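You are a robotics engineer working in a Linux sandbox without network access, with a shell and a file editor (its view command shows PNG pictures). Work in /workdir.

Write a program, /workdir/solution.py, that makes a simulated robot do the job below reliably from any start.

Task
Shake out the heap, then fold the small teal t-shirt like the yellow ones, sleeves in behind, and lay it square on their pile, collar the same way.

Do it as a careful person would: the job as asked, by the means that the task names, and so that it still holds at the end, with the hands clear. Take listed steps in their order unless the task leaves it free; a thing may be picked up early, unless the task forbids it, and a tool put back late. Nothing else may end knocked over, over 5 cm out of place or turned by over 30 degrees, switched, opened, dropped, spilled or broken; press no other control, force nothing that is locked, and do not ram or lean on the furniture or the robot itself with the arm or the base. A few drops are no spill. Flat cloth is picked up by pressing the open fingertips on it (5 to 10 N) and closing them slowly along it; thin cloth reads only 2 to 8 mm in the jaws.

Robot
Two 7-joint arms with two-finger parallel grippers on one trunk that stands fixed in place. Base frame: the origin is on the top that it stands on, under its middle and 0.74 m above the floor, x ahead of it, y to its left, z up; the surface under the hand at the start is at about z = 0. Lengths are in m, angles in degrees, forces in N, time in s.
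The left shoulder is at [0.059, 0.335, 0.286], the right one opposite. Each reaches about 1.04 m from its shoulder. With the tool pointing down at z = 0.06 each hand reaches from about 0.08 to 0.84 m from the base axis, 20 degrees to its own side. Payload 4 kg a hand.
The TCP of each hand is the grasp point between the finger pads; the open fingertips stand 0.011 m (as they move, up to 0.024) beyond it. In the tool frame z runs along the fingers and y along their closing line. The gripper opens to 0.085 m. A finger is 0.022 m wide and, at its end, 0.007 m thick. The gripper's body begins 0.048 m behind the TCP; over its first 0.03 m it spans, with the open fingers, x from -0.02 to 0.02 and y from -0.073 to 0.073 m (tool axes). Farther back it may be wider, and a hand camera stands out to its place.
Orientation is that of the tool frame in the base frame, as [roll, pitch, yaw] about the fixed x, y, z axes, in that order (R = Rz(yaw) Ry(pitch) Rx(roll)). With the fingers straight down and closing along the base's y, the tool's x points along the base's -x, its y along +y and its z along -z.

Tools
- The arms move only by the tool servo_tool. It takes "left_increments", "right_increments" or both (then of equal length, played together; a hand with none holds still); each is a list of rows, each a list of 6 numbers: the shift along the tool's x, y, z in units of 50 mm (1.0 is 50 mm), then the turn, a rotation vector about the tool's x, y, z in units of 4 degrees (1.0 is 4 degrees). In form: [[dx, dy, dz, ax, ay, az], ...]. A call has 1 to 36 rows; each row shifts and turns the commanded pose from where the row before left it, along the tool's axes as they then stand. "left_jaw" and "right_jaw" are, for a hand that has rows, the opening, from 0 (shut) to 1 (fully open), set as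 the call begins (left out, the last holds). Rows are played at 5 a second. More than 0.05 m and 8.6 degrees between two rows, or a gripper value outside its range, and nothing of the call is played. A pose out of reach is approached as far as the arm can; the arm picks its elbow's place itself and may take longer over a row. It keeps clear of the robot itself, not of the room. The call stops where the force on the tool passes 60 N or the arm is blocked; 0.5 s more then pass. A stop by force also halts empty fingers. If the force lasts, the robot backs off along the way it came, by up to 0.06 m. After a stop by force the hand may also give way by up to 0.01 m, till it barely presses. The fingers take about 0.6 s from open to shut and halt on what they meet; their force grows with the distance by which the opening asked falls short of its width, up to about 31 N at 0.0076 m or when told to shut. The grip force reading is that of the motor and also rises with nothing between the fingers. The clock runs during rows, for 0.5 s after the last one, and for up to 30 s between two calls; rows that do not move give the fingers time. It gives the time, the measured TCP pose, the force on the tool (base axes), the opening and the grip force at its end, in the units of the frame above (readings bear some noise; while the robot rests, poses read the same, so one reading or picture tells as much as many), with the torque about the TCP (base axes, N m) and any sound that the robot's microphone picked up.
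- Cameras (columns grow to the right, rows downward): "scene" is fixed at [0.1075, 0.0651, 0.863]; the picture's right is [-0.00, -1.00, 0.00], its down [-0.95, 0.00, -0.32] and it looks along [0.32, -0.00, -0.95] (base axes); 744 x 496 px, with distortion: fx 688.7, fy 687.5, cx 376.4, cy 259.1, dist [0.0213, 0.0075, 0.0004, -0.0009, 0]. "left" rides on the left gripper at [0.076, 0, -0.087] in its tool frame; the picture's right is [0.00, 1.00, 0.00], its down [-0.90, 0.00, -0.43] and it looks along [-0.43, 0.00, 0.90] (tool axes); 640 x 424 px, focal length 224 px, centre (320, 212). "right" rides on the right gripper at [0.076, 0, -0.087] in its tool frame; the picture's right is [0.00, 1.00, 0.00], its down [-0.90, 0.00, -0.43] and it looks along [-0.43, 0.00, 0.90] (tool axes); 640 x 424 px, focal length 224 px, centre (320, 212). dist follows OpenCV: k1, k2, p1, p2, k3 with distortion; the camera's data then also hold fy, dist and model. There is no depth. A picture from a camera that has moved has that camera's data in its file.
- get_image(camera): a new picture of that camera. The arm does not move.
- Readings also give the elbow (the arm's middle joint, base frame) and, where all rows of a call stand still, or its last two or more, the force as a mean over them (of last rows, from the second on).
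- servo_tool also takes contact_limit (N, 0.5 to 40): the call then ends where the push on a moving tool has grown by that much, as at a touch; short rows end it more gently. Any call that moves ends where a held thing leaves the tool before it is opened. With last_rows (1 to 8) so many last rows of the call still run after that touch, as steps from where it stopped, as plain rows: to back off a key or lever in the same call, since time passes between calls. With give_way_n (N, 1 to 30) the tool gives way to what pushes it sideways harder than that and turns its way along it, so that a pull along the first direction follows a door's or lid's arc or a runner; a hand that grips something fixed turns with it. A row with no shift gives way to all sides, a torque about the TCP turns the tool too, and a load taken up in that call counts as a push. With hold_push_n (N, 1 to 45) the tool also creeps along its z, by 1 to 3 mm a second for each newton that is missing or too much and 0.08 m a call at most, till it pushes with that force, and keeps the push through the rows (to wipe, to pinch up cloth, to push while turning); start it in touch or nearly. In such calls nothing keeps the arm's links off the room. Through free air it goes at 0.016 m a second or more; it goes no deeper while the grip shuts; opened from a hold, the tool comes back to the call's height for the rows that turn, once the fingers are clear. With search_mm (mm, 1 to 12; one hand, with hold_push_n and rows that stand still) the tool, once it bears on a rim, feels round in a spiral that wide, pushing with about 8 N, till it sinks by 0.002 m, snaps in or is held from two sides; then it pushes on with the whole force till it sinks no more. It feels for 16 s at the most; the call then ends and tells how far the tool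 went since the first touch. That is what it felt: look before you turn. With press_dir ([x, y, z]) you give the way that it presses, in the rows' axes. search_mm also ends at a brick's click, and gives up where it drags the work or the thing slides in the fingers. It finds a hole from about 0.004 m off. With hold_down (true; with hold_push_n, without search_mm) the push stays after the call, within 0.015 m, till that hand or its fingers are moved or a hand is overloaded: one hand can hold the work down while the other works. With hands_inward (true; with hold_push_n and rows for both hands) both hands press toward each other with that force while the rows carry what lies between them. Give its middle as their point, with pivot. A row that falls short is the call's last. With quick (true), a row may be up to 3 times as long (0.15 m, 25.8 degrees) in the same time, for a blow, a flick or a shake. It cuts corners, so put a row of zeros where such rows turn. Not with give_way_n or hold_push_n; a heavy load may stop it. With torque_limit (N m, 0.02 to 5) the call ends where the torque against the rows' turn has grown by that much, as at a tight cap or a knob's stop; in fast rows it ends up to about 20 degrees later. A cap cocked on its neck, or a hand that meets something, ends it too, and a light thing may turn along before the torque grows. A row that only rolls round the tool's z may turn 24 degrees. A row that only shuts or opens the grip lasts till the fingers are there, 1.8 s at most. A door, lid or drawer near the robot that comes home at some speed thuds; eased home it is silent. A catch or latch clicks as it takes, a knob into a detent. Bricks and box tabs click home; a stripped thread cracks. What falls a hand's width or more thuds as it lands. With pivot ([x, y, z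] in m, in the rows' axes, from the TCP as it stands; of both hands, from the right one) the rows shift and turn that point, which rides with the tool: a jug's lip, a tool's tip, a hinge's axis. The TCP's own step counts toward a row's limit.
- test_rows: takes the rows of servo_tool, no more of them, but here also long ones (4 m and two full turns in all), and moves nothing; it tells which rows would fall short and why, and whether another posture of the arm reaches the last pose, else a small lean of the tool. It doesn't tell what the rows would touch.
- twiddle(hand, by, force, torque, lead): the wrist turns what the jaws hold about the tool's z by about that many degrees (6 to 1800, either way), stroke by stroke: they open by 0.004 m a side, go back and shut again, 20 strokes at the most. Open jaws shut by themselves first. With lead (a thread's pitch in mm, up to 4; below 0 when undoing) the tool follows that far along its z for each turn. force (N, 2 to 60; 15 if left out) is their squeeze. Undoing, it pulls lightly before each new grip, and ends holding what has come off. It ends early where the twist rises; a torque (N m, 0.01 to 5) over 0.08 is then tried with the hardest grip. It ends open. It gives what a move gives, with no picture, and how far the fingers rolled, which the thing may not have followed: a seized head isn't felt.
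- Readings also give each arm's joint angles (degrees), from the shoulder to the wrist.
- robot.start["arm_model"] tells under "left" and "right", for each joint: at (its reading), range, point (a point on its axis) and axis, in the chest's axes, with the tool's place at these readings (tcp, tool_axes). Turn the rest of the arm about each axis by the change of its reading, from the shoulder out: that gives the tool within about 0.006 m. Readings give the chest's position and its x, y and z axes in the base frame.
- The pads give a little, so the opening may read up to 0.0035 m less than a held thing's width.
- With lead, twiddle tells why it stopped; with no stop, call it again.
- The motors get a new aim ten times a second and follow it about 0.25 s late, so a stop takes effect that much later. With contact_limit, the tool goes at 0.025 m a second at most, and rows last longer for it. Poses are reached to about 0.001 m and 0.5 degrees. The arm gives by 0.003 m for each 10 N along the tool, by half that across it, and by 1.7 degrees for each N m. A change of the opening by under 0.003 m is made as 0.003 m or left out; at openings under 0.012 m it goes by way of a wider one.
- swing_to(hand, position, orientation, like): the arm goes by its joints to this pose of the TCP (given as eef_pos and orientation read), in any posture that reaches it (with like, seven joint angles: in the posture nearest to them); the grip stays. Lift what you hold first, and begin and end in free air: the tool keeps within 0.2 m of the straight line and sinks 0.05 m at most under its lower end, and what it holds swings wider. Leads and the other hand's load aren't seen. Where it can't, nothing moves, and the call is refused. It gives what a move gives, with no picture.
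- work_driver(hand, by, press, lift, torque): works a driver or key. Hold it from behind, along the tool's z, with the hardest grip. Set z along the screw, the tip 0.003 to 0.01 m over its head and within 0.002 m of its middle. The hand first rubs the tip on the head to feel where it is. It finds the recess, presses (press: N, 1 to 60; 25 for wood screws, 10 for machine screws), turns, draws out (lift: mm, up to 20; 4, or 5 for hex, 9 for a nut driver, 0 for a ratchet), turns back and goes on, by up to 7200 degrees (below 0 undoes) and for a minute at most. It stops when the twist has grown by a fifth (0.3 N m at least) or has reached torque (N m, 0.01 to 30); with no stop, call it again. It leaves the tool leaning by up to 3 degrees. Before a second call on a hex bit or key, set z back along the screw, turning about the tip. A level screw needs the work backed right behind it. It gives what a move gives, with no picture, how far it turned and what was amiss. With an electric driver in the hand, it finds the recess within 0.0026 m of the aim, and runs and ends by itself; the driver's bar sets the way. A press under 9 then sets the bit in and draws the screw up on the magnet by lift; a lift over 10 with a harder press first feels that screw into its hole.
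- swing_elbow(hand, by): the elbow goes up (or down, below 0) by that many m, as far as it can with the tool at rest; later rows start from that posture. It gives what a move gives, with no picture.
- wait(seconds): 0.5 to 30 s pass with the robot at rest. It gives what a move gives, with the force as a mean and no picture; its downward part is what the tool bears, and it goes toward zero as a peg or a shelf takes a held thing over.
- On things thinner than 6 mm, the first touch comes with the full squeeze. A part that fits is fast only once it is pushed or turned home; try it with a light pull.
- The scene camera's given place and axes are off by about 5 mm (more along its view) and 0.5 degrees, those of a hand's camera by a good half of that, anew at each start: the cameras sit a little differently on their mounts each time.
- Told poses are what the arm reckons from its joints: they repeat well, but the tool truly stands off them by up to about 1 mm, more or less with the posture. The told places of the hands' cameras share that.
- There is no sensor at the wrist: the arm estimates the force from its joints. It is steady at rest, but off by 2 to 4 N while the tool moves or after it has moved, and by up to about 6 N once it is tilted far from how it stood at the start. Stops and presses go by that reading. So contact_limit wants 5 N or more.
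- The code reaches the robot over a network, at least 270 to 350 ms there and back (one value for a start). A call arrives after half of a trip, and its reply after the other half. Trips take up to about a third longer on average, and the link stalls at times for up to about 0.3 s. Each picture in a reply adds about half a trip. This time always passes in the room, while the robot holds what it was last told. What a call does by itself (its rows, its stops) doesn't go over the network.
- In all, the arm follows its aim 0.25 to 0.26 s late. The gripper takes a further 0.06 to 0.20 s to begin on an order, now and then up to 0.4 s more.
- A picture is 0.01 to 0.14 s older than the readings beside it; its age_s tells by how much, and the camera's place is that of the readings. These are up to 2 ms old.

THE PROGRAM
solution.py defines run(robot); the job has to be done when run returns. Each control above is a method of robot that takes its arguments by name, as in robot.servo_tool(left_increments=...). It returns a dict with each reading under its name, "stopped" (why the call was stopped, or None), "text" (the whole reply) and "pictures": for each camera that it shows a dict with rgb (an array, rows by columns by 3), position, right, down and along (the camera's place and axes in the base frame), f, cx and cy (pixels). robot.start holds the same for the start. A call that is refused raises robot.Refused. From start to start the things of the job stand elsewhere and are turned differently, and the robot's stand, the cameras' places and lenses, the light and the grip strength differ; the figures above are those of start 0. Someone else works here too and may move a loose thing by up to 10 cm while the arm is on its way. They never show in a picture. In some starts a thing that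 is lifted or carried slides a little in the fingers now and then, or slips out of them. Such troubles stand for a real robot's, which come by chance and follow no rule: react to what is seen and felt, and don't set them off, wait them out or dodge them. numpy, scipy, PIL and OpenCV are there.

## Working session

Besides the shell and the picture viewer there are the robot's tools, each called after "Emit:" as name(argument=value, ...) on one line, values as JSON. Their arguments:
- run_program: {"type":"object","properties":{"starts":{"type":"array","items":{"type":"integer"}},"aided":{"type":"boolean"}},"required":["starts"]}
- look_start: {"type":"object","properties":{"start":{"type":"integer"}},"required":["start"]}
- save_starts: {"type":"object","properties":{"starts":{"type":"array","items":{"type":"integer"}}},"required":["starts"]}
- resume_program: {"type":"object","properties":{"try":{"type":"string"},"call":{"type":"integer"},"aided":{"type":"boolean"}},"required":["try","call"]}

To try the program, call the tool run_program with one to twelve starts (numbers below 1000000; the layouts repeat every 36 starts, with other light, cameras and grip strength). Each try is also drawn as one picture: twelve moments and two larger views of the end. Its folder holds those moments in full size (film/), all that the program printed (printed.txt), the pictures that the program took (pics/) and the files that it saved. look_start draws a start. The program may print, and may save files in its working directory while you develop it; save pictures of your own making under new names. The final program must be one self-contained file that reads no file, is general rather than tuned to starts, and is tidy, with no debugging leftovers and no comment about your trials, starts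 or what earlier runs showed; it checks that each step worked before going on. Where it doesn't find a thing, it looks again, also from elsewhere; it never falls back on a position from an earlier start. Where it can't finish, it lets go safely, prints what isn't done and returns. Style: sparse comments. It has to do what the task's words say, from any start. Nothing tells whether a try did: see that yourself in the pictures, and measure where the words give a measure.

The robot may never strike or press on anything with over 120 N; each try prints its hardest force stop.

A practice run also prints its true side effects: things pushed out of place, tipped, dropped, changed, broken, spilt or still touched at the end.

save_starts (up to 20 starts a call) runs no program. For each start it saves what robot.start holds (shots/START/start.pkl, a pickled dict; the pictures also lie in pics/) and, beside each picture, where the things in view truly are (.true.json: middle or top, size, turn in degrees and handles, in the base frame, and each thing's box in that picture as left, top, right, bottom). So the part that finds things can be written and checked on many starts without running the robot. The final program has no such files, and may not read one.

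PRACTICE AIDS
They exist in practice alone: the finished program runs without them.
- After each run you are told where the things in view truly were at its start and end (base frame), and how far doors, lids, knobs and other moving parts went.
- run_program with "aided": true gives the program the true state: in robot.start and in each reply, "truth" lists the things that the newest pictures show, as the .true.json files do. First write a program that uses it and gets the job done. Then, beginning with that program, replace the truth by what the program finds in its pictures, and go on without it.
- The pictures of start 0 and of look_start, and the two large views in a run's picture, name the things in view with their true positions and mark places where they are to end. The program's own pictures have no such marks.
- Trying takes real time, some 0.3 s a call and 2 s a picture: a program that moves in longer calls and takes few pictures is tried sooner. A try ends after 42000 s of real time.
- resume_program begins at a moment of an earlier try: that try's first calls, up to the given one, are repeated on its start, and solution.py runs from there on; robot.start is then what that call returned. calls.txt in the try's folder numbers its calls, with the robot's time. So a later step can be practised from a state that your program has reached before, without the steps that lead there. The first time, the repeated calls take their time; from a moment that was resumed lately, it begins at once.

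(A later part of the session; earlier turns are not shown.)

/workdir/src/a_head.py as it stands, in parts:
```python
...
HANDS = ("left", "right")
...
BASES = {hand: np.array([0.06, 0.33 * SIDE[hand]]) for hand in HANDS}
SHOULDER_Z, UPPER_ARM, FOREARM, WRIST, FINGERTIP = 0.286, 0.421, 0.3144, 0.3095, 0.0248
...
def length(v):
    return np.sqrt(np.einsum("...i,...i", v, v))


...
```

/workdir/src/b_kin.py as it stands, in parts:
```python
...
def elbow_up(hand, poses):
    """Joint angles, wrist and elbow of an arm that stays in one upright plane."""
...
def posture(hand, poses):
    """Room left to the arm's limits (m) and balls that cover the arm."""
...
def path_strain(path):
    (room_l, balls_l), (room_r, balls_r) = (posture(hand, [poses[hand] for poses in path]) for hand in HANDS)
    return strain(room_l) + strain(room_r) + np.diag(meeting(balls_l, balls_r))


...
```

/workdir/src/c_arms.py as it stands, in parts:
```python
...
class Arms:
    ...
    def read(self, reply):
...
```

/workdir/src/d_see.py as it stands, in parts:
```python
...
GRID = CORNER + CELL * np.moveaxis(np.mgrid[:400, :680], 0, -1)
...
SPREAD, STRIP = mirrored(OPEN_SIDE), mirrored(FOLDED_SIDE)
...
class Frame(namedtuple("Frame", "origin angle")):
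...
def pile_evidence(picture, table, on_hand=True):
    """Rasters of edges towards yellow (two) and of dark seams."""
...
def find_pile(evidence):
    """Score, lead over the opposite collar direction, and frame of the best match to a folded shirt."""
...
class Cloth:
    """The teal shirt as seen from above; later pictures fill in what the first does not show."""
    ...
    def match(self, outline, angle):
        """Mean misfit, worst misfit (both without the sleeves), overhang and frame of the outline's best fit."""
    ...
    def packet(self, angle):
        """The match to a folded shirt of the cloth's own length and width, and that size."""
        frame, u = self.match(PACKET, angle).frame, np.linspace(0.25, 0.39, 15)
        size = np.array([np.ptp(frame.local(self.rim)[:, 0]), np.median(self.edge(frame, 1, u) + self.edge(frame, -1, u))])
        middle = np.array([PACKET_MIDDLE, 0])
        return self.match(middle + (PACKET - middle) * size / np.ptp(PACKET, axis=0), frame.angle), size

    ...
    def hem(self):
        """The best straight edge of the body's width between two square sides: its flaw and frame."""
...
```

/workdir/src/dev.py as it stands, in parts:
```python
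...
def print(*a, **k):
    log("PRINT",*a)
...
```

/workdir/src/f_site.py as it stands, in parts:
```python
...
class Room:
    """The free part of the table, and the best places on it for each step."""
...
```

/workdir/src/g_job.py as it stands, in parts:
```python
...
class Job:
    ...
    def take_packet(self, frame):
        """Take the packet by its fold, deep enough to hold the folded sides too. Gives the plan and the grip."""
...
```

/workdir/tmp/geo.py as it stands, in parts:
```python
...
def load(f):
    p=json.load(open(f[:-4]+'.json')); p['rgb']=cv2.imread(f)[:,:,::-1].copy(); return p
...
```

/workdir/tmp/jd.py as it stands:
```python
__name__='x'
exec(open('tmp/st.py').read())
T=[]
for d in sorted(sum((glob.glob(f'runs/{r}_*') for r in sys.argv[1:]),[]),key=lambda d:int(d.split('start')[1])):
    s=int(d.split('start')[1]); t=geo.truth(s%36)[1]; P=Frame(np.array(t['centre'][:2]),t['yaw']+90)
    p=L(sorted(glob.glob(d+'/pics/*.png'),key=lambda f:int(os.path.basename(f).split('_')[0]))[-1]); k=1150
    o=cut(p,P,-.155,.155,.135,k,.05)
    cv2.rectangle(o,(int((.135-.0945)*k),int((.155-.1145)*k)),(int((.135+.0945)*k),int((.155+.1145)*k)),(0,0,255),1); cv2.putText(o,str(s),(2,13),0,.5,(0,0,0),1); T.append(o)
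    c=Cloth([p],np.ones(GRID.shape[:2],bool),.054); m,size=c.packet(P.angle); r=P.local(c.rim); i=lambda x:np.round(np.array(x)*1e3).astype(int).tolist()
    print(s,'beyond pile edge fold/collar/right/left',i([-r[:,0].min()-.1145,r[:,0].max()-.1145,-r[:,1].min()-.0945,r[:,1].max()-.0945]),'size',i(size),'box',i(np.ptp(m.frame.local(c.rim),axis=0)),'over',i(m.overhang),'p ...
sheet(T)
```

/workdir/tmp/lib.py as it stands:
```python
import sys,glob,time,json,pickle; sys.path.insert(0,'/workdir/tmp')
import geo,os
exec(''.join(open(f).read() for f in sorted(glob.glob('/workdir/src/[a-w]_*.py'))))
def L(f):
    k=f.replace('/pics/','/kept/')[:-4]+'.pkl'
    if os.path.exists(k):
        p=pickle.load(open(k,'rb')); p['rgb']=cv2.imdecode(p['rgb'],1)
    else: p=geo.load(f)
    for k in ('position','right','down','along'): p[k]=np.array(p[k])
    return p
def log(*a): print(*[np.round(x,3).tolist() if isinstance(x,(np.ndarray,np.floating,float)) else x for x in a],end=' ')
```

Emit:
run_program(starts=[1044,1047,1050,1053,1056,1059,1062,1065,1068,1071,1074,1077])

```text
start 1044: the program ran to its end; ended at 480 s after 225 calls; force stops 0; side effects: none; picture: runs/033_start1044/film.png
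truly, at the start (base frame, m): small teal t-shirt middle [0.406, -0.019, 0.031], its own corners (two of the hem, then the upper outer ends) [[0.439, -0.012, 0.008], [0.415, -0.002, 0.001], [0.36, 0.074, 0.001], [0.42, -0.122, 0.002]], the middle of its top edge [0.361, -0.03, 0.002], 21% lying open; folded yellow t-shirt middle [0.413, 0.267, 0.031], turned 88.0 degrees; folded yellow t-shirt middle [0.415, 0.277, 0.01], turned 86.0 degrees
truly, at the end (base frame, m): small teal t-shirt middle [0.42, 0.268, 0.053], its own corners (two of the hem, then the upper outer ends) [[0.326, 0.22, 0.047], [0.339, 0.308, 0.048], [0.379, 0.256, 0.061], [0.383, 0.224, 0.053]], the middle of its top edge [0.299, 0.268, 0.043], 29% lying open; folded yellow t-shirt middle [0.413, 0.267, 0.031], turned 88.0 degrees; folded yellow t-shirt middle [0.415, 0.277, 0.01], turned 86.0 degrees

start 1047: the program ran to its end; ended at 728 s after 349 calls; force stops 0; side effects: none; picture: runs/033_start1047/film.png
truly, at the start (base frame, m): small teal t-shirt middle [0.305, -0.041, 0.031], its own corners (two of the hem, then the upper outer ends) [[0.335, -0.055, 0.008], [0.322, -0.032, 0.001], [0.323, 0.062, 0.001], [0.254, -0.131, 0.002]], the middle of its top edge [0.261, -0.023, 0.002], 21% lying open; folded yellow t-shirt middle [0.526, 0.163, 0.031], turned 35.0 degrees; folded yellow t-shirt middle [0.537, 0.17, 0.01], turned 33.0 degrees
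truly, at the end (base frame, m): small teal t-shirt middle [0.535, 0.15, 0.054], its own corners (two of the hem, then the upper outer ends) [[0.446, 0.182, 0.052], [0.505, 0.255, 0.044], [0.525, 0.216, 0.057], [0.481, 0.124, 0.056]], the middle of its top edge [0.471, 0.252, 0.043], 27% lying open
Going on from a fresh look: its halves do not cover each other.

start 1050: the program ran to its end; ended at 410 s after 196 calls; force stops 0; side effects: none; picture: runs/033_start1050/film.png
truly, at the start (base frame, m): small teal t-shirt middle [0.297, 0.178, 0.031], its own corners (two of the hem, then the upper outer ends) [[0.329, 0.188, 0.008], [0.304, 0.196, 0.001], [0.243, 0.266, 0.001], [0.32, 0.077, 0.002]], the middle of its top edge [0.253, 0.162, 0.002], 22% lying open; folded yellow t-shirt middle [0.309, 0.481, 0.031], turned 89.0 degrees; folded yellow t-shirt middle [0.31, 0.492, 0.01], turned 86.0 degrees
truly, at the end (base frame, m): small teal t-shirt middle [0.322, 0.481, 0.054], its own corners (two of the hem, then the upper outer ends) [[0.23, 0.438, 0.047], [0.226, 0.516, 0.051], [0.298, 0.535, 0.061], [0.301, 0.454, 0.056]], the middle of its top edge [0.205, 0.475, 0.043], 27% lying open; folded yellow t-shirt middle [0.309, 0.481, 0.031], turned 89.0 degrees; folded yellow t-shirt middle [0.31, 0.492, 0.01], turned 86.0 degrees

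start 1053: the program ran to its end; ended at 331 s after 154 calls; force stops 0; side effects: none; picture: runs/033_start1053/film.png
truly, at the start (base frame, m): small teal t-shirt middle [0.327, 0.023, 0.031], its own corners (two of the hem, then the upper outer ends) [[0.361, 0.023, 0.008], [0.339, 0.038, 0.001], [0.304, 0.125, 0.001], [0.316, -0.079, 0.002]], the middle of its top edge [0.28, 0.023, 0.002], 21% lying open; folded yellow t-shirt middle [0.497, 0.219, 0.031], turned 52.0 degrees; folded yellow t-shirt middle [0.499, 0.223, 0.01], turned 49.0 degrees
truly, at the end (base frame, m): small teal t-shirt middle [0.497, 0.208, 0.054], its own corners (two of the hem, then the upper outer ends) [[0.4, 0.229, 0.047], [0.457, 0.276, 0.056], [0.51, 0.266, 0.058], [0.423, 0.201, 0.06]], the middle of its top edge [0.398, 0.275, 0.042], 27% lying open

start 1056: the program ran to its end; ended at 379 s after 180 calls; force stops 0; side effects: none; picture: runs/033_start1056/film.png
truly, at the start (base frame, m): small teal t-shirt middle [0.247, 0.071, 0.031], its own corners (two of the hem, then the upper outer ends) [[0.275, 0.053, 0.008], [0.265, 0.077, 0.001], [0.28, 0.17, 0.001], [0.184, -0.012, 0.002]], the middle of its top edge [0.207, 0.095, 0.002], 21% lying open; folded yellow t-shirt middle [0.458, 0.301, 0.031], turned 49.0 degrees; folded yellow t-shirt middle [0.461, 0.306, 0.01], turned 46.0 degrees
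truly, at the end (base frame, m): small teal t-shirt middle [0.462, 0.294, 0.054], its own corners (two of the hem, then the upper outer ends) [[0.334, 0.287, 0.045], [0.449, 0.36, 0.061], [0.477, 0.345, 0.059], [0.408, 0.334, 0.06]], the middle of its top edge [0.375, 0.378, 0.043], 30% lying open; folded yellow t-shirt middle [0.458, 0.301, 0.031], turned 49.0 degrees; folded yellow t-shirt middle [0.461, 0.306, 0.01], turned 46.0 degrees

start 1059: the program ran to its end; ended at 2853 s after 1440 calls; force stops 0; side effects: none; picture: runs/033_start1059/film.png
truly, at the start (base frame, m): small teal t-shirt middle [0.373, -0.054, 0.031], its own corners (two of the hem, then the upper outer ends) [[0.381, -0.021, 0.008], [0.361, -0.038, 0.001], [0.269, -0.054, 0.001], [0.471, -0.087, 0.002]], the middle of its top edge [0.363, -0.099, 0.002], 21% lying open; folded yellow t-shirt middle [0.183, 0.158, 0.031], turned 150.0 degrees; folded yellow t-shirt middle [0.179, 0.159, 0.01], turned 148.0 degrees
truly, at the end (base frame, m): small teal t-shirt middle [0.168, 0.159, 0.056], its own corners (two of the hem, then the upper outer ends) [[0.177, 0.047, 0.046], [0.093, 0.096, 0.049], [0.104, 0.179, 0.061], [0.216, 0.115, 0.059]], the middle of its top edge [0.101, 0.068, 0.036], 27% lying open
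Going on from a fresh look: a hand fell short of its aim.
Going on from a fresh look: the cloth is not in the fingers.
Going on from a fresh look: a hand fell short of its aim.
Going on from a fresh look: a hand fell short of its aim.
Going on from a fresh look: a hand fell short of its aim.
The teal shirt does not lie neatly folded on the pile: a hand fell short of its aim.

start 1062: the program ran to its end; ended at 379 s after 176 calls; force stops 0; side effects: none; picture: runs/033_start1062/film.png
truly, at the start (base frame, m): small teal t-shirt middle [0.231, -0.071, 0.031], its own corners (two of the hem, then the upper outer ends) [[0.265, -0.072, 0.008], [0.243, -0.056, 0.001], [0.206, 0.03, 0.001], [0.221, -0.174, 0.002]], the middle of its top edge [0.184, -0.072, 0.002], 21% lying open; folded yellow t-shirt middle [0.302, 0.237, 0.031], turned 90.0 degrees; folded yellow t-shirt middle [0.303, 0.247, 0.01], turned 87.0 degrees
truly, at the end (base frame, m): small teal t-shirt middle [0.302, 0.239, 0.054], its own corners (two of the hem, then the upper outer ends) [[0.221, 0.193, 0.048], [0.214, 0.274, 0.046], [0.281, 0.269, 0.057], [0.246, 0.187, 0.056]], the middle of its top edge [0.181, 0.251, 0.039], 28% lying open; folded yellow t-shirt middle [0.302, 0.237, 0.031], turned 90.0 degrees

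start 1065: the program ran to its end; ended at 376 s after 176 calls; force stops 0; side effects: none; picture: runs/033_start1065/film.png
truly, at the start (base frame, m): small teal t-shirt middle [0.307, 0.149, 0.031], its own corners (two of the hem, then the upper outer ends) [[0.281, 0.127, 0.008], [0.308, 0.13, 0.001], [0.391, 0.088, 0.001], [0.248, 0.234, 0.002]], the middle of its top edge [0.343, 0.18, 0.002], 21% lying open; folded yellow t-shirt middle [0.24, -0.104, 0.031], turned -87.0 degrees; folded yellow t-shirt middle [0.241, -0.111, 0.01], turned -89.0 degrees
truly, at the end (base frame, m): small teal t-shirt middle [0.23, -0.105, 0.054], its own corners (two of the hem, then the upper outer ends) [[0.315, -0.041, 0.043], [0.304, -0.136, 0.051], [0.248, -0.149, 0.066], [0.254, -0.111, 0.059]], the middle of its top edge [0.35, -0.087, 0.043], 29% lying open

start 1068: the program ran to its end; ended at 358 s after 165 calls; force stops 0; side effects: none; picture: runs/033_start1068/film.png
truly, at the start (base frame, m): small teal t-shirt middle [0.339, -0.046, 0.031], its own corners (two of the hem, then the upper outer ends) [[0.372, -0.045, 0.008], [0.35, -0.031, 0.001], [0.308, 0.053, 0.001], [0.335, -0.15, 0.002]], the middle of its top edge [0.292, -0.05, 0.002], 21% lying open; folded yellow t-shirt middle [0.396, 0.226, 0.031], turned 102.0 degrees; folded yellow t-shirt middle [0.394, 0.228, 0.01], turned 99.0 degrees
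truly, at the end (base frame, m): small teal t-shirt middle [0.407, 0.217, 0.053], its own corners (two of the hem, then the upper outer ends) [[0.33, 0.138, 0.046], [0.31, 0.259, 0.049], [0.407, 0.226, 0.054], [0.364, 0.13, 0.056]], the middle of its top edge [0.289, 0.203, 0.043], 29% lying open; folded yellow t-shirt middle [0.396, 0.226, 0.031], turned 102.0 degrees

start 1071: the program ran to its end; ended at 413 s after 194 calls; force stops 0; side effects: none; picture: runs/033_start1071/film.png
truly, at the start (base frame, m): small teal t-shirt middle [0.371, 0.256, 0.031], its own corners (two of the hem, then the upper outer ends) [[0.404, 0.263, 0.008], [0.38, 0.273, 0.001], [0.325, 0.349, 0.001], [0.385, 0.153, 0.002]], the middle of its top edge [0.326, 0.245, 0.002], 22% lying open; folded yellow t-shirt middle [0.342, 0.555, 0.031], turned 118.0 degrees; folded yellow t-shirt middle [0.339, 0.567, 0.01], turned 116.0 degrees
truly, at the end (base frame, m): small teal t-shirt middle [0.349, 0.567, 0.053], its own corners (two of the hem, then the upper outer ends) [[0.317, 0.473, 0.043], [0.259, 0.568, 0.05], [0.309, 0.599, 0.059], [0.305, 0.55, 0.053]], the middle of its top edge [0.236, 0.511, 0.044], 31% lying open; folded yellow t-shirt middle [0.342, 0.555, 0.031], turned 118.0 degrees; folded yellow t-shirt middle [0.339, 0.567, 0.01], turned 116.0 degrees

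start 1074: the program ran to its end; ended at 446 s after 212 calls; force stops 0; side effects: none; picture: runs/033_start1074/film.png
truly, at the start (base frame, m): small teal t-shirt middle [0.287, 0.115, 0.031], its own corners (two of the hem, then the upper outer ends) [[0.321, 0.121, 0.008], [0.296, 0.132, 0.001], [0.242, 0.208, 0.001], [0.3, 0.012, 0.002]], the middle of its top edge [0.242, 0.104, 0.002], 21% lying open; folded yellow t-shirt middle [0.277, 0.406, 0.031], turned 115.0 degrees; folded yellow t-shirt middle [0.275, 0.416, 0.01], turned 113.0 degrees
truly, at the end (base frame, m): small teal t-shirt middle [0.286, 0.417, 0.055], its own corners (two of the hem, then the upper outer ends) [[0.229, 0.321, 0.044], [0.177, 0.449, 0.053], [0.229, 0.434, 0.064], [0.272, 0.397, 0.048]], the middle of its top edge [0.188, 0.365, 0.043], 27% lying open; folded yellow t-shirt middle [0.277, 0.406, 0.031], turned 115.0 degrees; folded yellow t-shirt middle [0.275, 0.416, 0.01], turned 113.0 degrees

start 1077: the program ran to its end; ended at 363 s after 167 calls; force stops 0; side effects: none; picture: runs/033_start1077/film.png
truly, at the start (base frame, m): small teal t-shirt middle [0.261, -0.075, 0.031], its own corners (two of the hem, then the upper outer ends) [[0.286, -0.052, 0.008], [0.26, -0.056, 0.001], [0.174, -0.017, 0.001], [0.323, -0.157, 0.002]], the middle of its top edge [0.226, -0.107, 0.002], 21% lying open; folded yellow t-shirt middle [0.285, 0.234, 0.031], turned 61.0 degrees; folded yellow t-shirt middle [0.292, 0.236, 0.01], turned 59.0 degrees
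truly, at the end (base frame, m): small teal t-shirt middle [0.297, 0.23, 0.054], its own corners (two of the hem, then the upper outer ends) [[0.196, 0.254, 0.051], [0.218, 0.298, 0.047], [0.311, 0.287, 0.059], [0.244, 0.203, 0.054]], the middle of its top edge [0.204, 0.293, 0.046], 27% lying open
```

```bash
cd /workdir && python tmp/jd.py 033; ls -d runs/*_start{15,51,87,123,1023,1059} 2>/dev/null
```

```text
1044 beyond pile edge fold/collar/right/left [1, 1, 13, -11] size [231, 184] box [232, 191] over 5 print 4 turn -0
1047 beyond pile edge fold/collar/right/left [4, -4, -1, 0] size [228, 173] box [227, 183] over 10 print -5 turn -2
1050 beyond pile edge fold/collar/right/left [5, -7, -4, -7] size [229, 170] box [229, 173] over 10 print 3 turn 3
1053 beyond pile edge fold/collar/right/left [1, 0, -14, 14] size [227, 182] box [229, 188] over 10 print -3 turn 1
1056 beyond pile edge fold/collar/right/left [0, 7, 4, 6] size [235, 191] box [236, 199] over 6 print -1 turn 1
1059 beyond pile edge fold/collar/right/left [-204, 79, 69, -68] size [93, 89] box [140, 166] over 73 print -9223372036854775808 turn 49
1062 beyond pile edge fold/collar/right/left [-6, 10, 4, -5] size [233, 179] box [232, 187] over 7 print -9 turn -2
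1065 beyond pile edge fold/collar/right/left [2, 1, -3, 11] size [229, 187] box [229, 194] over 5 print 0 turn 3
1068 beyond pile edge fold/collar/right/left [2, 0, -6, 14] size [229, 182] box [229, 197] over 12 print 4 turn -2
1071 beyond pile edge fold/collar/right/left [6, 0, 5, 7] size [234, 191] box [234, 202] over 9 print -3 turn 1
1074 beyond pile edge fold/collar/right/left [6, -13, 6, 2] size [220, 187] box [220, 197] over 11 print 1 turn 3
1077 beyond pile edge fold/collar/right/left [7, -11, 4, -4] size [223, 180] box [223, 188] over 10 print -10 turn -2
runs/015_start51
runs/020_start87
runs/021_start123
runs/023_start1023
runs/033_start1059/workdir/tmp/jd.py:10: RuntimeWarning: Mean of empty slice.
  print(s,'beyond pile edge fold/collar/right/left',i([-r[:,0].min()-.1145,r[:,0].max()-.1145,-r[:,1].min()-.0945,r[:,1].max()-.0945]),'size',i(size),'box',i(np.ptp(m.frame.local(c.rim),axis=0)),'over',i(m.overhang),'print',i(m.frame.local(GRID[c.pattern].mean(0))[1]),'turn %.0f'%wrap(m.frame.angle-P.angle))
numpy/_core/_methods.py:136: RuntimeWarning: invalid value encountered in divide
  ret = um.true_divide(
/workdir/tmp/jd.py:9: RuntimeWarning: invalid value encountered in cast
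  c=Cloth([p],np.ones(GRID.shape[:2],bool),.054); m,size=c.packet(P.angle); r=P.local(c.rim); i=lambda x:np.round(np.array(x)*1e3).astype(int).tolist()
```

View /workdir/tmp/a.jpg

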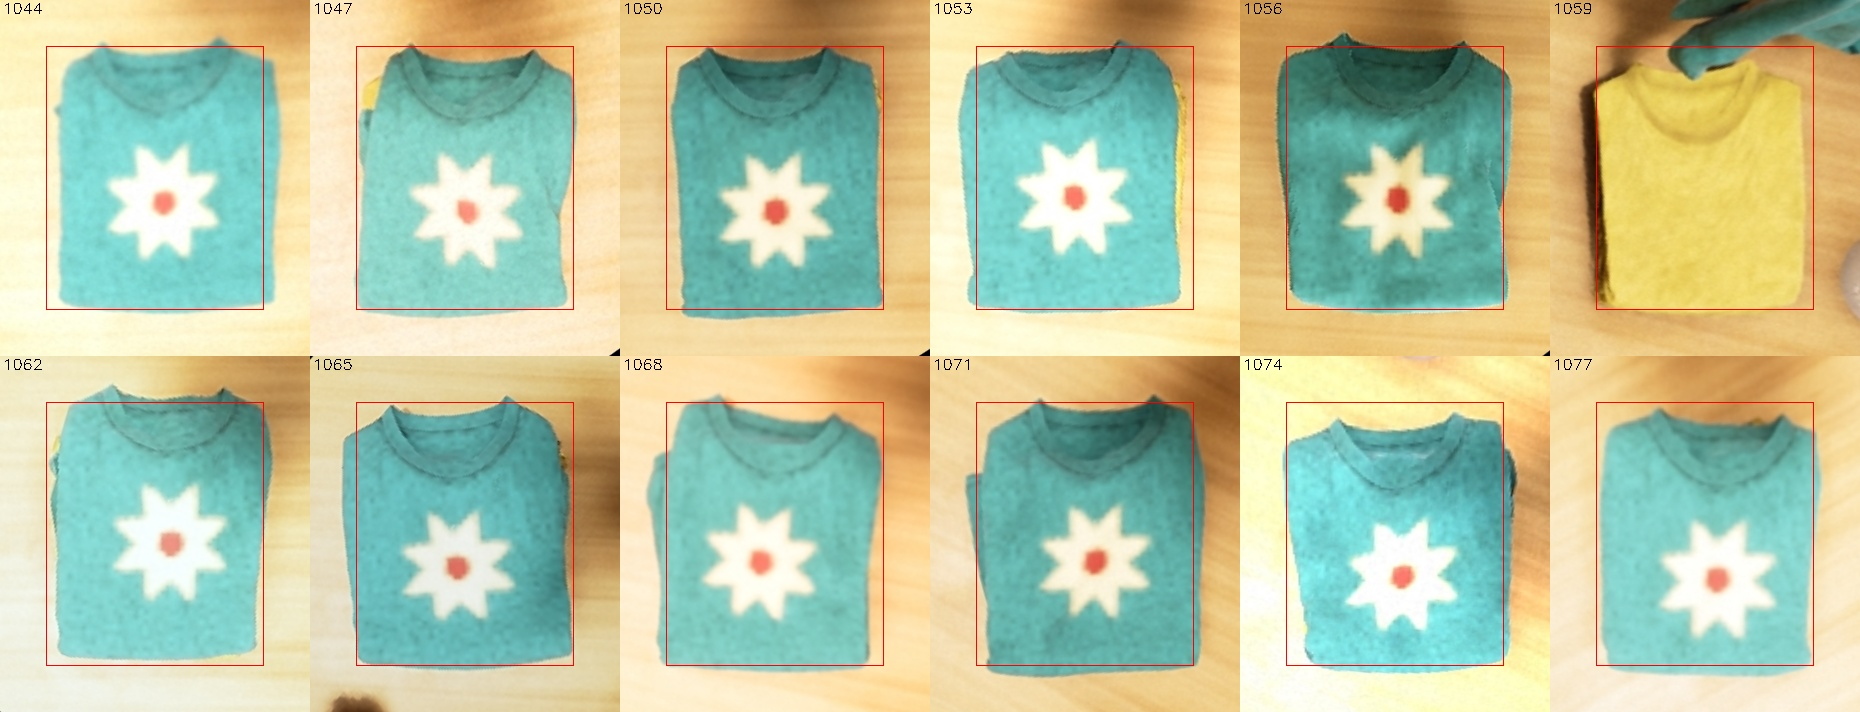

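View /workdir/runs/033_start1059/film.png

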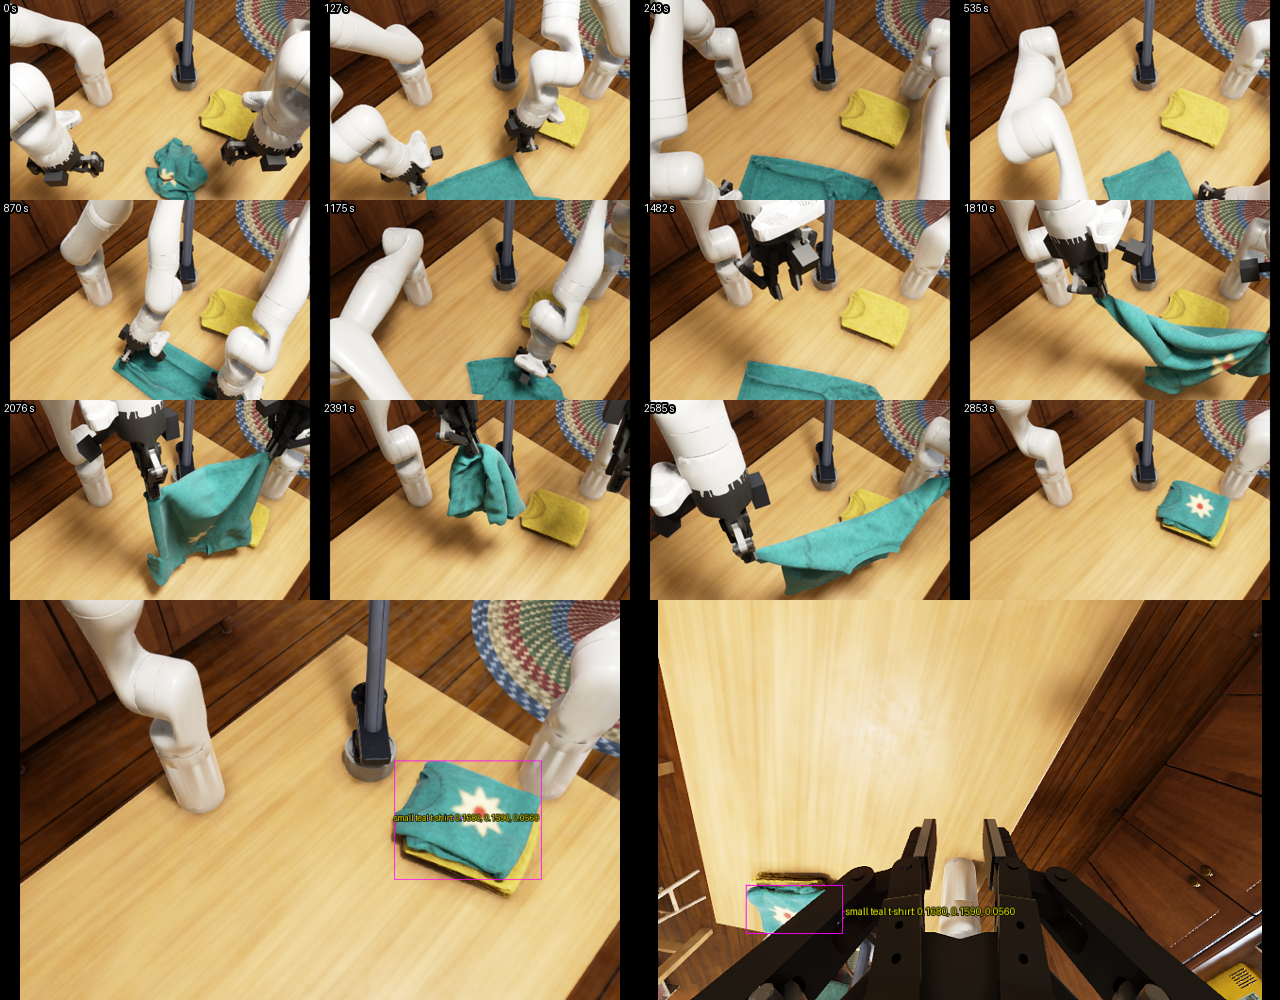

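```bash
cd /workdir && cp solution.py old/solution_033.py && cp -r src old/src_033 && tail -32 runs/033_start1059/calls.txt | tr '\n' ';'; echo; sed -n 150,215p runs/033_start1059/calls.txt | tr '\n' ';'; echo; ls runs/033_start1059/pics | grep png | head -70 | sed 's/.png//' | tr '\n' ' '; for r in 021_start123 023_start1023; do echo == $r; grep -n -A22 "^packet" runs/$r/log.txt | grep -v "  look" | cut -c1-330; done
```

```text
1363 2801.5 s servo_tool;1364 2803.9 s swing_to;1365 2805.8 s servo_tool;1366 2806.1 s get_image;1367 2806.7 s get_image;1368 2808.2 s servo_tool;1369 2810.8 s servo_tool;1370 2814.7 s servo_tool;1371 2817.4 s servo_tool;1372 2819.1 s swing_to;1373 2820.7 s swing_to;1374 2821.0 s get_image;1375 2821.4 s get_image;1376 2821.9 s get_image;1377 2828.7 s servo_tool;1378 2829.8 s swing_to;1379 2830.9 s swing_to;1380 2831.8 s swing_to;1381 2833.9 s servo_tool;1382 2836.1 s swing_to;1383 2837.9 s swing_to;1384 2838.9 s swing_to;1385 2839.9 s swing_to;1386 2840.9 s servo_tool;1387 2842.0 s swing_to;1388 2843.0 s swing_to;1389 2844.0 s swing_to;1390 2845.1 s servo_tool;1391 2846.1 s servo_tool;1392 2847.6 s servo_tool;1393 2848.8 s servo_tool;1394 2852.8 s servo_tool;
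150 298.2 s get_image;151 301.9 s servo_tool;152 302.2 s get_image;153 307.7 s servo_tool;154 310.3 s swing_to;155 312.0 s swing_to;156 313.2 s servo_tool;157 313.5 s get_image;158 314.0 s get_image;159 316.3 s servo_tool;160 318.8 s servo_tool;161 322.8 s servo_tool;162 325.5 s servo_tool;163 325.8 s get_image;164 326.3 s get_image;165 326.8 s get_image;166 333.6 s servo_tool;167 334.6 s swing_to;168 335.7 s swing_to;169 336.7 s swing_to;170 337.7 s servo_tool;171 338.9 s swing_to;172 339.9 s swing_to;173 341.0 s swing_to;174 342.2 s servo_tool;175 343.3 s swing_to;176 344.3 s swing_to;177 345.3 s swing_to;178 346.3 s servo_tool;179 358.4 s servo_tool;180 360.4 s swing_to;181 362.2 s swing_to;182 363.2 s servo_tool;183 366.3 s servo_tool;184 367.8 s swing_to;185 369.0 s servo_tool;186 370.0 s swing_to;187 371.0 s swing_to;188 372.1 s servo_tool;189 373.3 s swing_to;190 374.3 s swing_to;191 375.4 s servo_tool;192 376.7 s servo_tool;193 381.0 s servo_tool;194 381.3 s get_image;195 384.7 s servo_tool;196 385.0 s get_image;197 385.4 s get_image;198 388.9 s servo_tool;199 389.2 s get_image;200 393.0 s servo_tool;201 394.9 s swing_to;202 396.1 s servo_tool;203 396.4 s get_image;204 397.9 s servo_tool;205 399.1 s servo_tool;206 401.3 s servo_tool;207 405.3 s servo_tool;208 407.1 s servo_tool;209 408.9 s swing_to;210 410.4 s swing_to;211 410.8 s get_image;212 411.2 s get_image;213 411.6 s get_image;214 415.4 s servo_tool;215 424.7 s servo_tool;
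000_left 000_right 000_scene 002_left 003_right 004_scene 006_right 009_right 024_left 025_right 033_left 034_right 035_scene 062_right 077_left 078_right 085_left 086_right 087_scene 1007_right 100_right 1011_left 1012_right 1017_left 1018_right 1019_scene 1036_right 1038_right 103_left 1044_left 1045_right 1050_left 1051_right 1052_scene 1067_right 1072_left 1073_right 1079_left 1080_right 1081_scene 1091_right 1093_left 1098_left 1099_right 1106_left 1107_right 1108_scene 1117_right 1119_left 1124_left 1125_right 112_left 1130_left 1131_right 1133_left 1134_right 1136_left 1137_right 113_right 1144_right 1146_left 1151_left 1152_right 1157_left 1158_right 1160_left 1161_right 1163_left 1164_right 1171_right == 021_start123
== 023_start1023grep: runs/023_start1023/log.txt: No such file or directory
```

```bash
cd /workdir && ls runs/021_start123 runs/020_start87 runs/023_start1023; for r in 021_start123 020_start87; do echo == $r; tail -32 runs/$r/log.txt | grep -v "  look" | cut -c1-420; done; tail -30 runs/023_start1023/calls.txt | tr '\n' ';'
```

```text
runs/020_start87:
calls.txt
film.png
log.txt
looks.jsonl
printed.txt
solution.py

runs/021_start123:
calls.txt
film
film.png
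kept
log.txt
looks.jsonl
pics
printed.txt
solution.py

runs/023_start1023:
calls.txt
film
film.png
pics
printed.txt
solution.py
== 021_start123
  elbow left [44.8, -13.8, -36.1, 113.1, -8.1, 78.3, -42.4] [89.3, -11.1, -3.1, 113.9, -0.4, 77.2, -56.2] 0.001
watch 2.165 2.165 0.006
carry 14.264
  servo 22   t 975.4 real 88  l:[0.178,0.288,0.057][-36,-31,-17] F[2.0,-3.3,1.4] w0.0076 g14.1 r:[0.279,0.211,0.058][-35,-44,7] F[-0.8,-0.3,0.7] w0.0072 g17.8
  servo 1 jaw 0.024 t 976.8 real 18  l:[0.178,0.288,0.057][-35,-31,-17] F[1.4,-2.2,1.1] w0.0236 g0.1 r:[0.279,0.211,0.058][-35,-44,7] F[0.0,0.2,-0.2] w0.0244 g0.0
  servo 5 jaw 0.04 t 978.6 real 14  l:[0.196,0.313,0.097][-36,-31,-17] F[0.8,-1.5,-0.3] w0.0396 g0.2 r:[0.296,0.236,0.099][-35,-44,7] F[-0.1,1.2,-0.5] w0.0404 g0.1
  servo 1   t 979.7 real 1  l:[0.195,0.313,0.131][-36,-31,-17] F[2.0,-2.6,-0.7] w0.0396 g0.0 r:[0.297,0.235,0.129][-35,-44,7] F[0.4,1.8,0.2] w0.0404 g0.1
  servo 12   t 983.1 real 3  l:[0.387,0.457,0.33][18,-3,-4] F[0.7,-0.3,1.2] w0.0396 g0.1 r:[0.459,-0.426,0.331][-26,0,6] F[1.1,1.6,0.9] w0.0404 g0.0
  servo 10   t 986.1 real 2  l:[0.404,0.49,0.36][25,0,0] F[-0.7,-1.0,0.0] w0.0396 g0.1 r:[0.161,0.112,0.326][77,2,8] F[1.8,-0.4,1.0] w0.0404 g0.0
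RESULT [-0.129, -0.1] [0.096, 0.083] 0.037 True [0.003, 0.013, 0.011] [-0.015, -0.01] -1.724
  servo 24   t 990.7 real 3  l:[0.131,0.111,0.248][-181,35,16] F[0.8,-0.1,2.4] w0.0396 g0.1 r:[0.456,-0.237,0.347][13,3,0] F[0.5,0.8,-0.4] w0.0404 g0.0 left hand out of reach, approached as far as the arm can: row 15 (row 15: the arm would meet the robot's body; short by 0.003 m and 1.0 degrees)
  elbow left [63.8, 18.0, -58.0, 115.0, 33.8, 92.1, 45.3] [63.8, 18.0, -58.0, 115.0, 33.8, 92.1, 45.3] 0.098
  servo 10   t 992.8 real 1  l:[0.131,0.111,0.248][-180,35,16] F[1.1,0.0,1.8] w0.0396 g0.1 r:[0.457,-0.236,0.347][13,3,1] F[0.7,-0.1,-0.9] w0.0404 g0.1 left hand out of reach, approached as far as the arm can: row 1 (row 1: the arm would meet the robot's body; short by 0.004 m and 1.0 degrees)
  elbow left [63.6, 18.1, -57.9, 115.0, 33.7, 92.1, 45.4] [63.6, 18.1, -57.9, 115.0, 33.7, 92.1, 45.4] 0.098
  servo 10   t 994.9 real 1  l:[0.131,0.111,0.248][-180,35,16] F[0.9,-0.2,1.9] w0.0396 g0.2 r:[0.457,-0.236,0.347][13,3,1] F[0.6,-0.1,-0.5] w0.0404 g0.0 left hand out of reach, approached as far as the arm can: row 1 (row 1: the arm would meet the robot's body; short by 0.004 m and 1.0 degrees)
  elbow left [63.6, 18.1, -57.9, 115.0, 33.7, 92.1, 45.4] [63.6, 18.1, -57.9, 115.0, 33.7, 92.1, 45.4] 0.098
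  servo 10   t 996.9 real 1  l:[0.131,0.111,0.248][-180,35,16] F[0.9,-0.2,2.0] w0.0396 g0.0 r:[0.456,-0.236,0.348][13,4,1] F[1.6,0.3,-1.4] w0.0404 g0.1 left hand out of reach, approached as far as the arm can: row 1 (row 1: the arm would meet the robot's body; short by 0.004 m and 1.0 degrees)
  servo 4   t 1014.8 real 1  l:[-0.033,0.225,0.05][-305,51,-36] F[-2.5,1.5,3.7] w0.0396 g0.0 r:[0.405,-0.491,0.36][-25,0,0] F[1.9,1.5,-0.3] w0.0404 g0.1
  servo 2   t 1016.6 real 1  l:[-0.033,0.225,0.13][-305,50,-36] F[-1.1,1.3,1.5] w0.0396 g0.1 r:[0.405,-0.491,0.36][-25,0,0] F[1.9,1.5,-0.4] w0.0404 g0.0
SIDEVIEW
  servo 24   t 1019.9 real 3  l:[0.084,0.121,0.201][-205,42,8] F[-0.7,1.2,-0.7] w0.0396 g0.0 r:[0.405,-0.49,0.36][-25,0,0] F[2.1,1.5,-0.2] w0.0404 g0.0 left hand out of reach, approached as far as the arm can: row 8 (row 8: joint 1 at its end (1 is at the shoulder); short by 0.022 m and 10.0 degrees)
  elbow left [-175.6, 44.2, 90.9, 125.0, -2.5, 65.5, 116.9] [-104.1, -28.4, 115.2, 124.7, 39.2, 90.8, 40.3] 0.148
  servo 12   t 1034.3 real 1  l:[0.092,0.12,0.202][-202,41,9] F[-0.9,0.5,1.4] w0.0396 g0.0 r:[0.405,-0.49,0.36][-25,0,0] F[2.1,1.3,-0.4] w0.0404 g0.1 left hand out of reach, approached as far as the arm can: row 2 (row 2: the arm would meet the robot's body; short by 0.013 m and 6.0 degrees)
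  elbow left [-107.9, -26.7, 114.7, 124.7, 38.9, 89.7, 41.0] [-107.8, -26.7, 114.7, 124.8, 39.0, 89.7, 41.0] 0.14
  servo 12   t 1041.8 real 1  l:[0.092,0.12,0.202][-202,41,9] F[-1.0,0.6,1.3] w0.0396 g0.1 r:[0.405,-0.491,0.359][-25,0,0] F[3.0,0.9,-0.1] w0.0404 g0.0 left hand out of reach, approached as far as the arm can: row 1 (row 1: the arm would meet the robot's body; short by 0.013 m and 6.0 degrees)
  elbow left [-107.8, -26.7, 114.7, 124.8, 39.0, 89.7, 41.0] [-107.8, -26.7, 114.7, 124.8, 39.0, 89.7, 41.0] 0.141
  servo 12   t 1049.0 real 1  l:[0.092,0.12,0.202][-202,41,9] F[-0.7,0.3,1.0] w0.0396 g0.1 r:[0.405,-0.49,0.361][-25,0,0] F[2.9,1.0,-0.7] w0.0404 g0.2 left hand out of reach, approached as far as the arm can: row 1 (row 1: the arm would meet the robot's body; short by 0.012 m and 6.0 degrees)
== 020_start87
  elbow right [79.1, 35.3, 19.2, 97.8, 22.2, 60.3, -101.7] [67.1, 34.6, 0.9, 97.4, 32.3, 64.3, -111.1] 0.004
  servo 2   t 633.8 real 4  l:[0.488,-0.075,0.064][-26,-8,-16] F[-1.8,-0.2,0.0] w0.0505 g0.1 r:[0.366,-0.016,0.062][-26,22,-22] F[1.8,-0.1,1.0] w0.0505 g0.0
still there left 0.0
still there right 0.0
  servo 3   t 636.2 real 8  l:[0.488,-0.077,0.008][-27,-8,-16] F[-1.1,-1.3,0.7] w0.0505 g0.5 r:[0.366,-0.017,0.003][-26,22,-22] F[1.2,-1.3,0.3] w0.0505 g0.4
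  servo 1 jaw 0 t 637.8 real 28  l:[0.488,-0.078,0.01][-27,-8,-16] F[-1.1,-1.0,3.9] w0.0046 g36.6 r:[0.366,-0.017,0.006][-26,22,-23] F[0.7,-2.4,5.9] w0.0034 g36.8
  servo 47   t 648.9 real 167  l:[0.065,0.086,0.295][151,-38,-38] F[-1.4,0.2,-0.8] w0.0034 g36.8 r:[0.184,0.02,0.294][151,-26,14] F[-0.2,1.2,0.0] w0.0023 g36.6
  elbow left [61.4, -8.6, 42.6, 138.4, -42.8, 79.3, -151.1] [14.3, -5.1, 0.4, 137.3, -44.3, 84.8, -145.5] 0.005
  elbow right [172.7, -51.9, 73.7, 99.9, 26.4, 77.7, 51.8] [170.0, -43.9, 81.6, 100.0, 17.4, 73.8, 62.6] 0.269
watch 0.801 0.801 0.002
carry 15.408
  servo 22   t 661.9 real 48  l:[0.081,0.116,0.205][151,-51,-31] F[-1.8,-1.7,1.0] w0.0034 g37.3 r:[0.197,0.042,0.208][151,-26,15] F[-1.7,0.8,-1.1] w0.0023 g36.1 right hand out of reach, approached as far as the arm can: row 8 (row 8: joint 1 at its end (1 is at the shoulder); short by 0.011 m and 0.0 degrees)
  elbow right [175.4, -50.0, 92.0, 105.9, 23.9, 62.4, 64.5] [175.3, -49.9, 92.0, 105.9, 23.9, 62.5, 64.5] 0.276
  servo 15   t 665.5 real 17  l:[0.081,0.117,0.205][151,-51,-31] F[-1.4,0.1,1.0] w0.0034 g36.5 r:[0.197,0.042,0.208][151,-26,15] F[-2.6,1.0,0.6] w0.0023 g37.2 right hand out of reach, approached as far as the arm can: row 1 (row 1: joint 1 at its end (1 is at the shoulder); short by 0.011 m and 0.0 degrees)
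  elbow right [175.4, -50.0, 92.0, 105.9, 23.9, 62.5, 64.4] [175.4, -50.0, 92.0, 106.0, 23.9, 62.5, 64.4] 0.276
  servo 15   t 669.2 real 16  l:[0.081,0.117,0.205][152,-51,-31] F[-1.4,0.2,0.8] w0.0034 g36.8 r:[0.197,0.042,0.208][151,-26,15] F[-2.7,0.8,0.8] w0.0023 g37.4 right hand out of reach, approached as far as the arm can: row 1 (row 1: joint 1 at its end (1 is at the shoulder); short by 0.011 m and 0.0 degrees)
  elbow right [175.4, -50.0, 92.0, 106.0, 23.9, 62.5, 64.4] [175.4, -50.7, 91.2, 106.0, 24.9, 62.8, 63.4] 0.28
  servo 15   t 672.9 real 15  l:[0.082,0.116,0.205][151,-51,-31] F[-1.2,-1.6,1.4] w0.0034 g36.6 r:[0.197,0.042,0.208][151,-26,15] F[-1.9,0.2,1.3] w0.0023 g37.0 right hand out of reach, approached as far as the arm can: row 1 (row 1: joint 1 at its end (1 is at the shoulder); short by 0.011 m and 0.0 degrees)
  servo 3   t 673.9 real 16  l:[0.082,0.116,0.176][151,-51,-32] F[-1.2,0.6,1.5] w0.0034 g36.9 r:[0.197,0.041,0.189][151,-26,15] F[-3.2,2.6,-0.1] w0.0023 g36.7 right hand out of reach, approached as far as the arm can: row 1 (row 1: joint 1 at its end (1 is at the shoulder); short by 0.011 m and 1.0 degrees)
  elbow right [175.3, -49.7, 95.4, 108.4, 23.3, 58.3, 66.6] [175.2, -50.4, 94.5, 108.4, 24.4, 58.7, 65.5] 0.273
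  servo 3   t 677.6 real 16  l:[0.082,0.116,0.177][151,-51,-31] F[-0.7,0.2,1.1] w0.0034 g36.9 r:[0.197,0.041,0.187][151,-26,15] F[-2.3,1.1,-0.7] w0.0023 g36.9 right hand out of reach, approached as far as the arm can: row 1 (row 1: joint 1 at its end (1 is at the shoulder); short by 0.008 m and 1.0 degrees)
  elbow right [175.3, -51.9, 93.4, 108.6, 26.3, 59.0, 63.6] [175.3, -52.6, 92.6, 108.6, 27.3, 59.4, 62.6] 0.286
  servo 3   t 681.3 real 17  l:[0.082,0.116,0.177][151,-51,-31] F[-0.6,0.4,1.0] w0.0034 g36.6 r:[0.197,0.041,0.186][151,-26,15] F[-1.7,2.0,-0.6] w0.0023 g37.5 right hand out of reach, approached as far as the arm can: row 1 (row 1: joint 1 at its end (1 is at the shoulder); short by 0.007 m and 1.0 degrees)
  elbow right [175.4, -52.7, 92.7, 108.7, 27.4, 59.2, 62.6] [175.4, -52.6, 92.7, 108.7, 27.4, 59.2, 62.6] 0.286
  servo 3   t 684.9 real 17  l:[0.082,0.116,0.177][151,-51,-31] F[-0.7,0.1,0.9] w0.0034 g36.8 r:[0.197,0.041,0.184][151,-26,15] F[-1.5,3.0,0.4] w0.0023 g36.7 right hand out of reach, approached as far as the arm can: row 1 (row 1: joint 1 at its end (1 is at the shoulder); short by 0.006 m and 1.0 degrees)
  servo 1 jaw 0.03 t 686.3 real 20  l:[0.082,0.116,0.177][151,-51,-31] F[-1.4,0.8,0.9] w0.0296 g0.0 r:[0.197,0.041,0.184][151,-26,15] F[-0.7,2.2,0.5] w0.0304 g0.1
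PRINT The teal shirt does not lie neatly folded on the pile: a hand fell short of its aim.
401 845.2 s swing_to;402 846.3 s swing_to;403 847.3 s swing_to;404 848.3 s swing_to;405 849.5 s servo_tool;406 851.6 s swing_to;407 852.6 s swing_to;408 853.7 s swing_to;409 854.7 s swing_to;410 856.5 s servo_tool;411 857.9 s servo_tool;412 859.8 s servo_tool;413 860.8 s servo_tool;414 864.9 s servo_tool;415 866.8 s swing_to;416 868.8 s swing_to;417 870.9 s swing_to;418 872.8 s swing_to;419 874.7 s swing_to;420 878.7 s servo_tool;421 881.0 s swing_to;422 882.6 s swing_to;423 890.7 s servo_tool;424 898.7 s servo_tool;425 906.7 s servo_tool;426 911.4 s servo_tool;427 912.6 s servo_tool;428 915.1 s servo_tool;429 915.4 s get_image;430 918.2 s servo_tool;
```

```bash
cd /workdir && cat > tmp/t33.py <<'E'
__name__='x'
exec(open('tmp/st.py').read())
np.set_printoptions(precision=3,suppress=True,linewidth=200)
ALL=np.ones(GRID.shape[:2],bool)
d='runs/033_start1059'
fs=sorted(glob.glob(d+'/pics/*.png'),key=lambda f:int(os.path.basename(f).split('_')[0])); N=[int(os.path.basename(f).split('_')[0]) for f in fs]
print([os.path.basename(f)[:-4] for f,n in zip(fs,N) if 130<n<215])
single=[f for f,n in zip(fs,N) if 4<n<200 and n-1 not in N and n+1 not in N and 'scene' not in f]
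for j in range(len(single)-1,0,-1):
    c=Cloth([L(single[j])],ALL)
    if c.found and c.area>.118: F=c.match(SPREAD,c.hem()[1].angle).frame; break
k,c=next((k,c) for k,c in ((k,Cloth([L(single[k])],ALL,.01)) for k in range(j,len(single))) if c.area<.05)
r=find_pile(pile_evidence(L(single[k+1]),length(GRID-[.18,.16])<.2)); print(single[k+1],r,F); pile=r[2]
J=Job.__new__(Job); J.cloth=c; J.room=Room(ALL,pile); J.aim=Frame(np.array([0.001, -0.002]), -0.7); frame=J.packet(F.angle)
class A:
    def width(s,h): return .007
J.arms=A(); J.grasp=lambda *a,**k:None
plan,grip=J.take_packet(frame)
print()
for leg in plan.legs:
    for p in leg:
        print(*[f'{p[h]} room {posture(h,p[h])[0]} j {np.round(elbow_up(h,p[h])[0][:,0]).astype(int)} reach {length(elbow_up(h,p[h])[1][0]-np.append(BASES[h],SHOULDER_Z)):.3f}' for h in HANDS],'strain %.1f'%path_strain([p])[0])
    print()
pickle.dump((tuple(pile),tuple(frame),grip,plan.hands,plan.legs),open('tmp/p1059.pkl','wb'))
E
python tmp/t33.py; python - <<'E'
import pickle
s=pickle.load(open('/workdir/shots/15/start.pkl','rb'))
print([j['range'] for j in s['arm_model']['left']['joints']] if 'joints' in s['arm_model']['left'] else s['arm_model']['left'])
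E
```

```text
['137_right', '141_left', '142_right', '147_left', '148_right', '150_left', '151_right', '154_left', '155_right', '162_right', '167_left', '168_right', '178_left', '180_right', '186_left', '187_right', '193_left', '194_right', '195_scene']
runs/033_start1059/pics/180_right.png (np.float64(1.1211453259228463), np.float64(0.28962323667172996), Frame(origin=array([0.182, 0.157]), angle=np.float64(241.3768713662267))) Frame(origin=array([ 0.387, -0.285]), angle=np.float64(72.69663144816793))
packet [0.221, 0.193] [0.004, 0.021, 0.014] stack 16.888 ('left', 'right') [0.075, 0.014, 0.225] 
[  0.373  -0.054   0.    -16.708 -11.492  13.89 ] room [0.029] j [ 51  56   0  73   0  69 -34] reach 0.595 [  0.517  -0.095   0.    -16.708 -23.558  25.865] room [0.014] j [  9  60   0  75 -31  70  -9] reach 0.588 strain 0.5

[  0.384  -0.018   0.1   -16.708 -14.367   4.313] room [0.083] j [ 43  42   0  81  -7  71 -23] reach 0.564 [  0.527  -0.06    0.1   -16.708 -23.558  25.865] room [0.064] j [ 12  53   0  68 -30  80 -18] reach 0.612 strain 0.1

[  0.392   0.006   0.198 -16.708 -14.367   4.313] room [0.057] j [ 40  35   0  75  -6  84 -22] reach 0.586 [  0.534  -0.036   0.198 -16.708 -23.558  25.865] room [0.041] j [ 14  48   0  58 -30  92 -27] reach 0.646 strain 0.1
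[  0.399   0.03    0.295 -16.708 -14.367   4.313] room [0.026] j [ 38  30   0  65  -5  99 -21] reach 0.624 [  0.542  -0.013   0.295 -16.708 -23.558  25.865] room [0.012] j [ 16  49   0  39 -32 106 -38] reach 0.693 strain 0.6

[  0.283   0.047   0.295 -20.913 -14.012   5.354] room [0.042] j [ 46  17   0  85  -6  91 -25] reach 0.546 [  0.422  -0.006   0.295 -20.913 -21.598  27.523] room [0.049] j [ 20  29   0  76 -33  88 -36] reach 0.582 strain 0.1
[  0.167   0.063   0.295 -25.118 -13.582   6.367] room [0.05] j [ 59   6   0  99  -8  87 -33] reach 0.484 [  0.301   0.      0.295 -25.118 -27.163  12.735] room [0.042] j [ 34  23   0  82 -25  91 -56] reach 0.558 strain 0.2
[  0.051   0.08    0.295 -29.323 -21.893  -8.348] room [0.041] j [ 61 -10   0 118 -24  77 -25] reach 0.392 [  0.181   0.007   0.295 -29.323 -26.156  14.692] room [0.064] j [ 45  10   0 101 -29  80 -66] reach 0.477 strain 0.1

[  0.044   0.067   0.225 -29.323 -21.893  -8.348] room [0.028] j [ 64  -4   0 127 -27  62 -21] reach 0.343 [  0.173  -0.006   0.225 -29.323 -26.156  14.692] room [0.087] j [ 44  13   0 111 -31  68 -58] reach 0.423 strain 0.1

[  0.068   0.11    0.205 -29.323 -13.078   7.346] room [0.041] j [ 73   1   0 123 -11  67 -39] reach 0.365 [  0.198   0.037   0.205 -29.323 -26.156  14.692] room [0.091] j [ 46  20   0 105 -32  67 -59] reach 0.454 strain 0.2

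[  0.102   0.171   0.139 -29.323 -13.078   7.346] room [0.027] j [ 60   4   0 137 -10  53 -24] reach 0.289 [  0.232   0.098   0.139 -29.323 -26.156  14.692] room [0.091] j [ 48  33   0  97 -34  61 -58] reach 0.492 strain 0.2
[  0.132   0.223   0.072 -29.323  -5.242  21.296] room [0.002] j [ 67  20   0 141   5  41 -42] reach 0.264 [  0.265   0.156   0.072 -29.323 -30.074   7.717] room [0.084] j [ 51  51   0  76 -30  70 -65] reach 0.583 strain 1.2

[  0.16    0.274   0.058 -29.323 -28.75  -20.554] room [0.002] j [-13  31   0 141 -19  42  61] reach 0.264 [  0.289   0.199   0.058 -29.323 -35.951  -2.745] room [0.031] j [ 52  69   0  40 -26  96 -79] reach 0.691 strain 1.3

{'at': [13.9, 9.36, -26.4, 87.28, 4.16, 84.32, 139.58], 'range': [[-175.0, 175.0], [-126.0, 126.0], [-175.0, 175.0], [2.0, 145.0], [-175.0, 175.0], [-117.0, 117.0], [-175.0, 175.0]], 'point': [[0.06, 0.33, -0.1283], [0.0613, 0.3352, 0.0], [0.096, 0.3332, 0.2076], [0.1252, 0.3201, 0.4157], [0.279, 0.1808, 0.3955], [0.3592, 0.1123, 0.3851], [0.3591, 0.1121, 0.2176]], 'axis': [[0.0, 0.0, -1.0], [0.2402, 0.9707, 0.0], [0.1579, -0.0391, 0.9867], [0.641, 0.7641, -0.0723], [0.7578, -0.645, -0.0988], [0.6482, 0.7615, -0.0002], [0.0001, -0.0004, -1.0]], 'slides': [False, False, False, False, False, False, False], 'tcp': [0.3591, 0.1121, 0.0756], 'tool_axes': [[-1.0, -0.0003, -0.0001], [-0.0003, 1.0, -0.0004], [0.0001, -0.0004, -1.0]]}
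```

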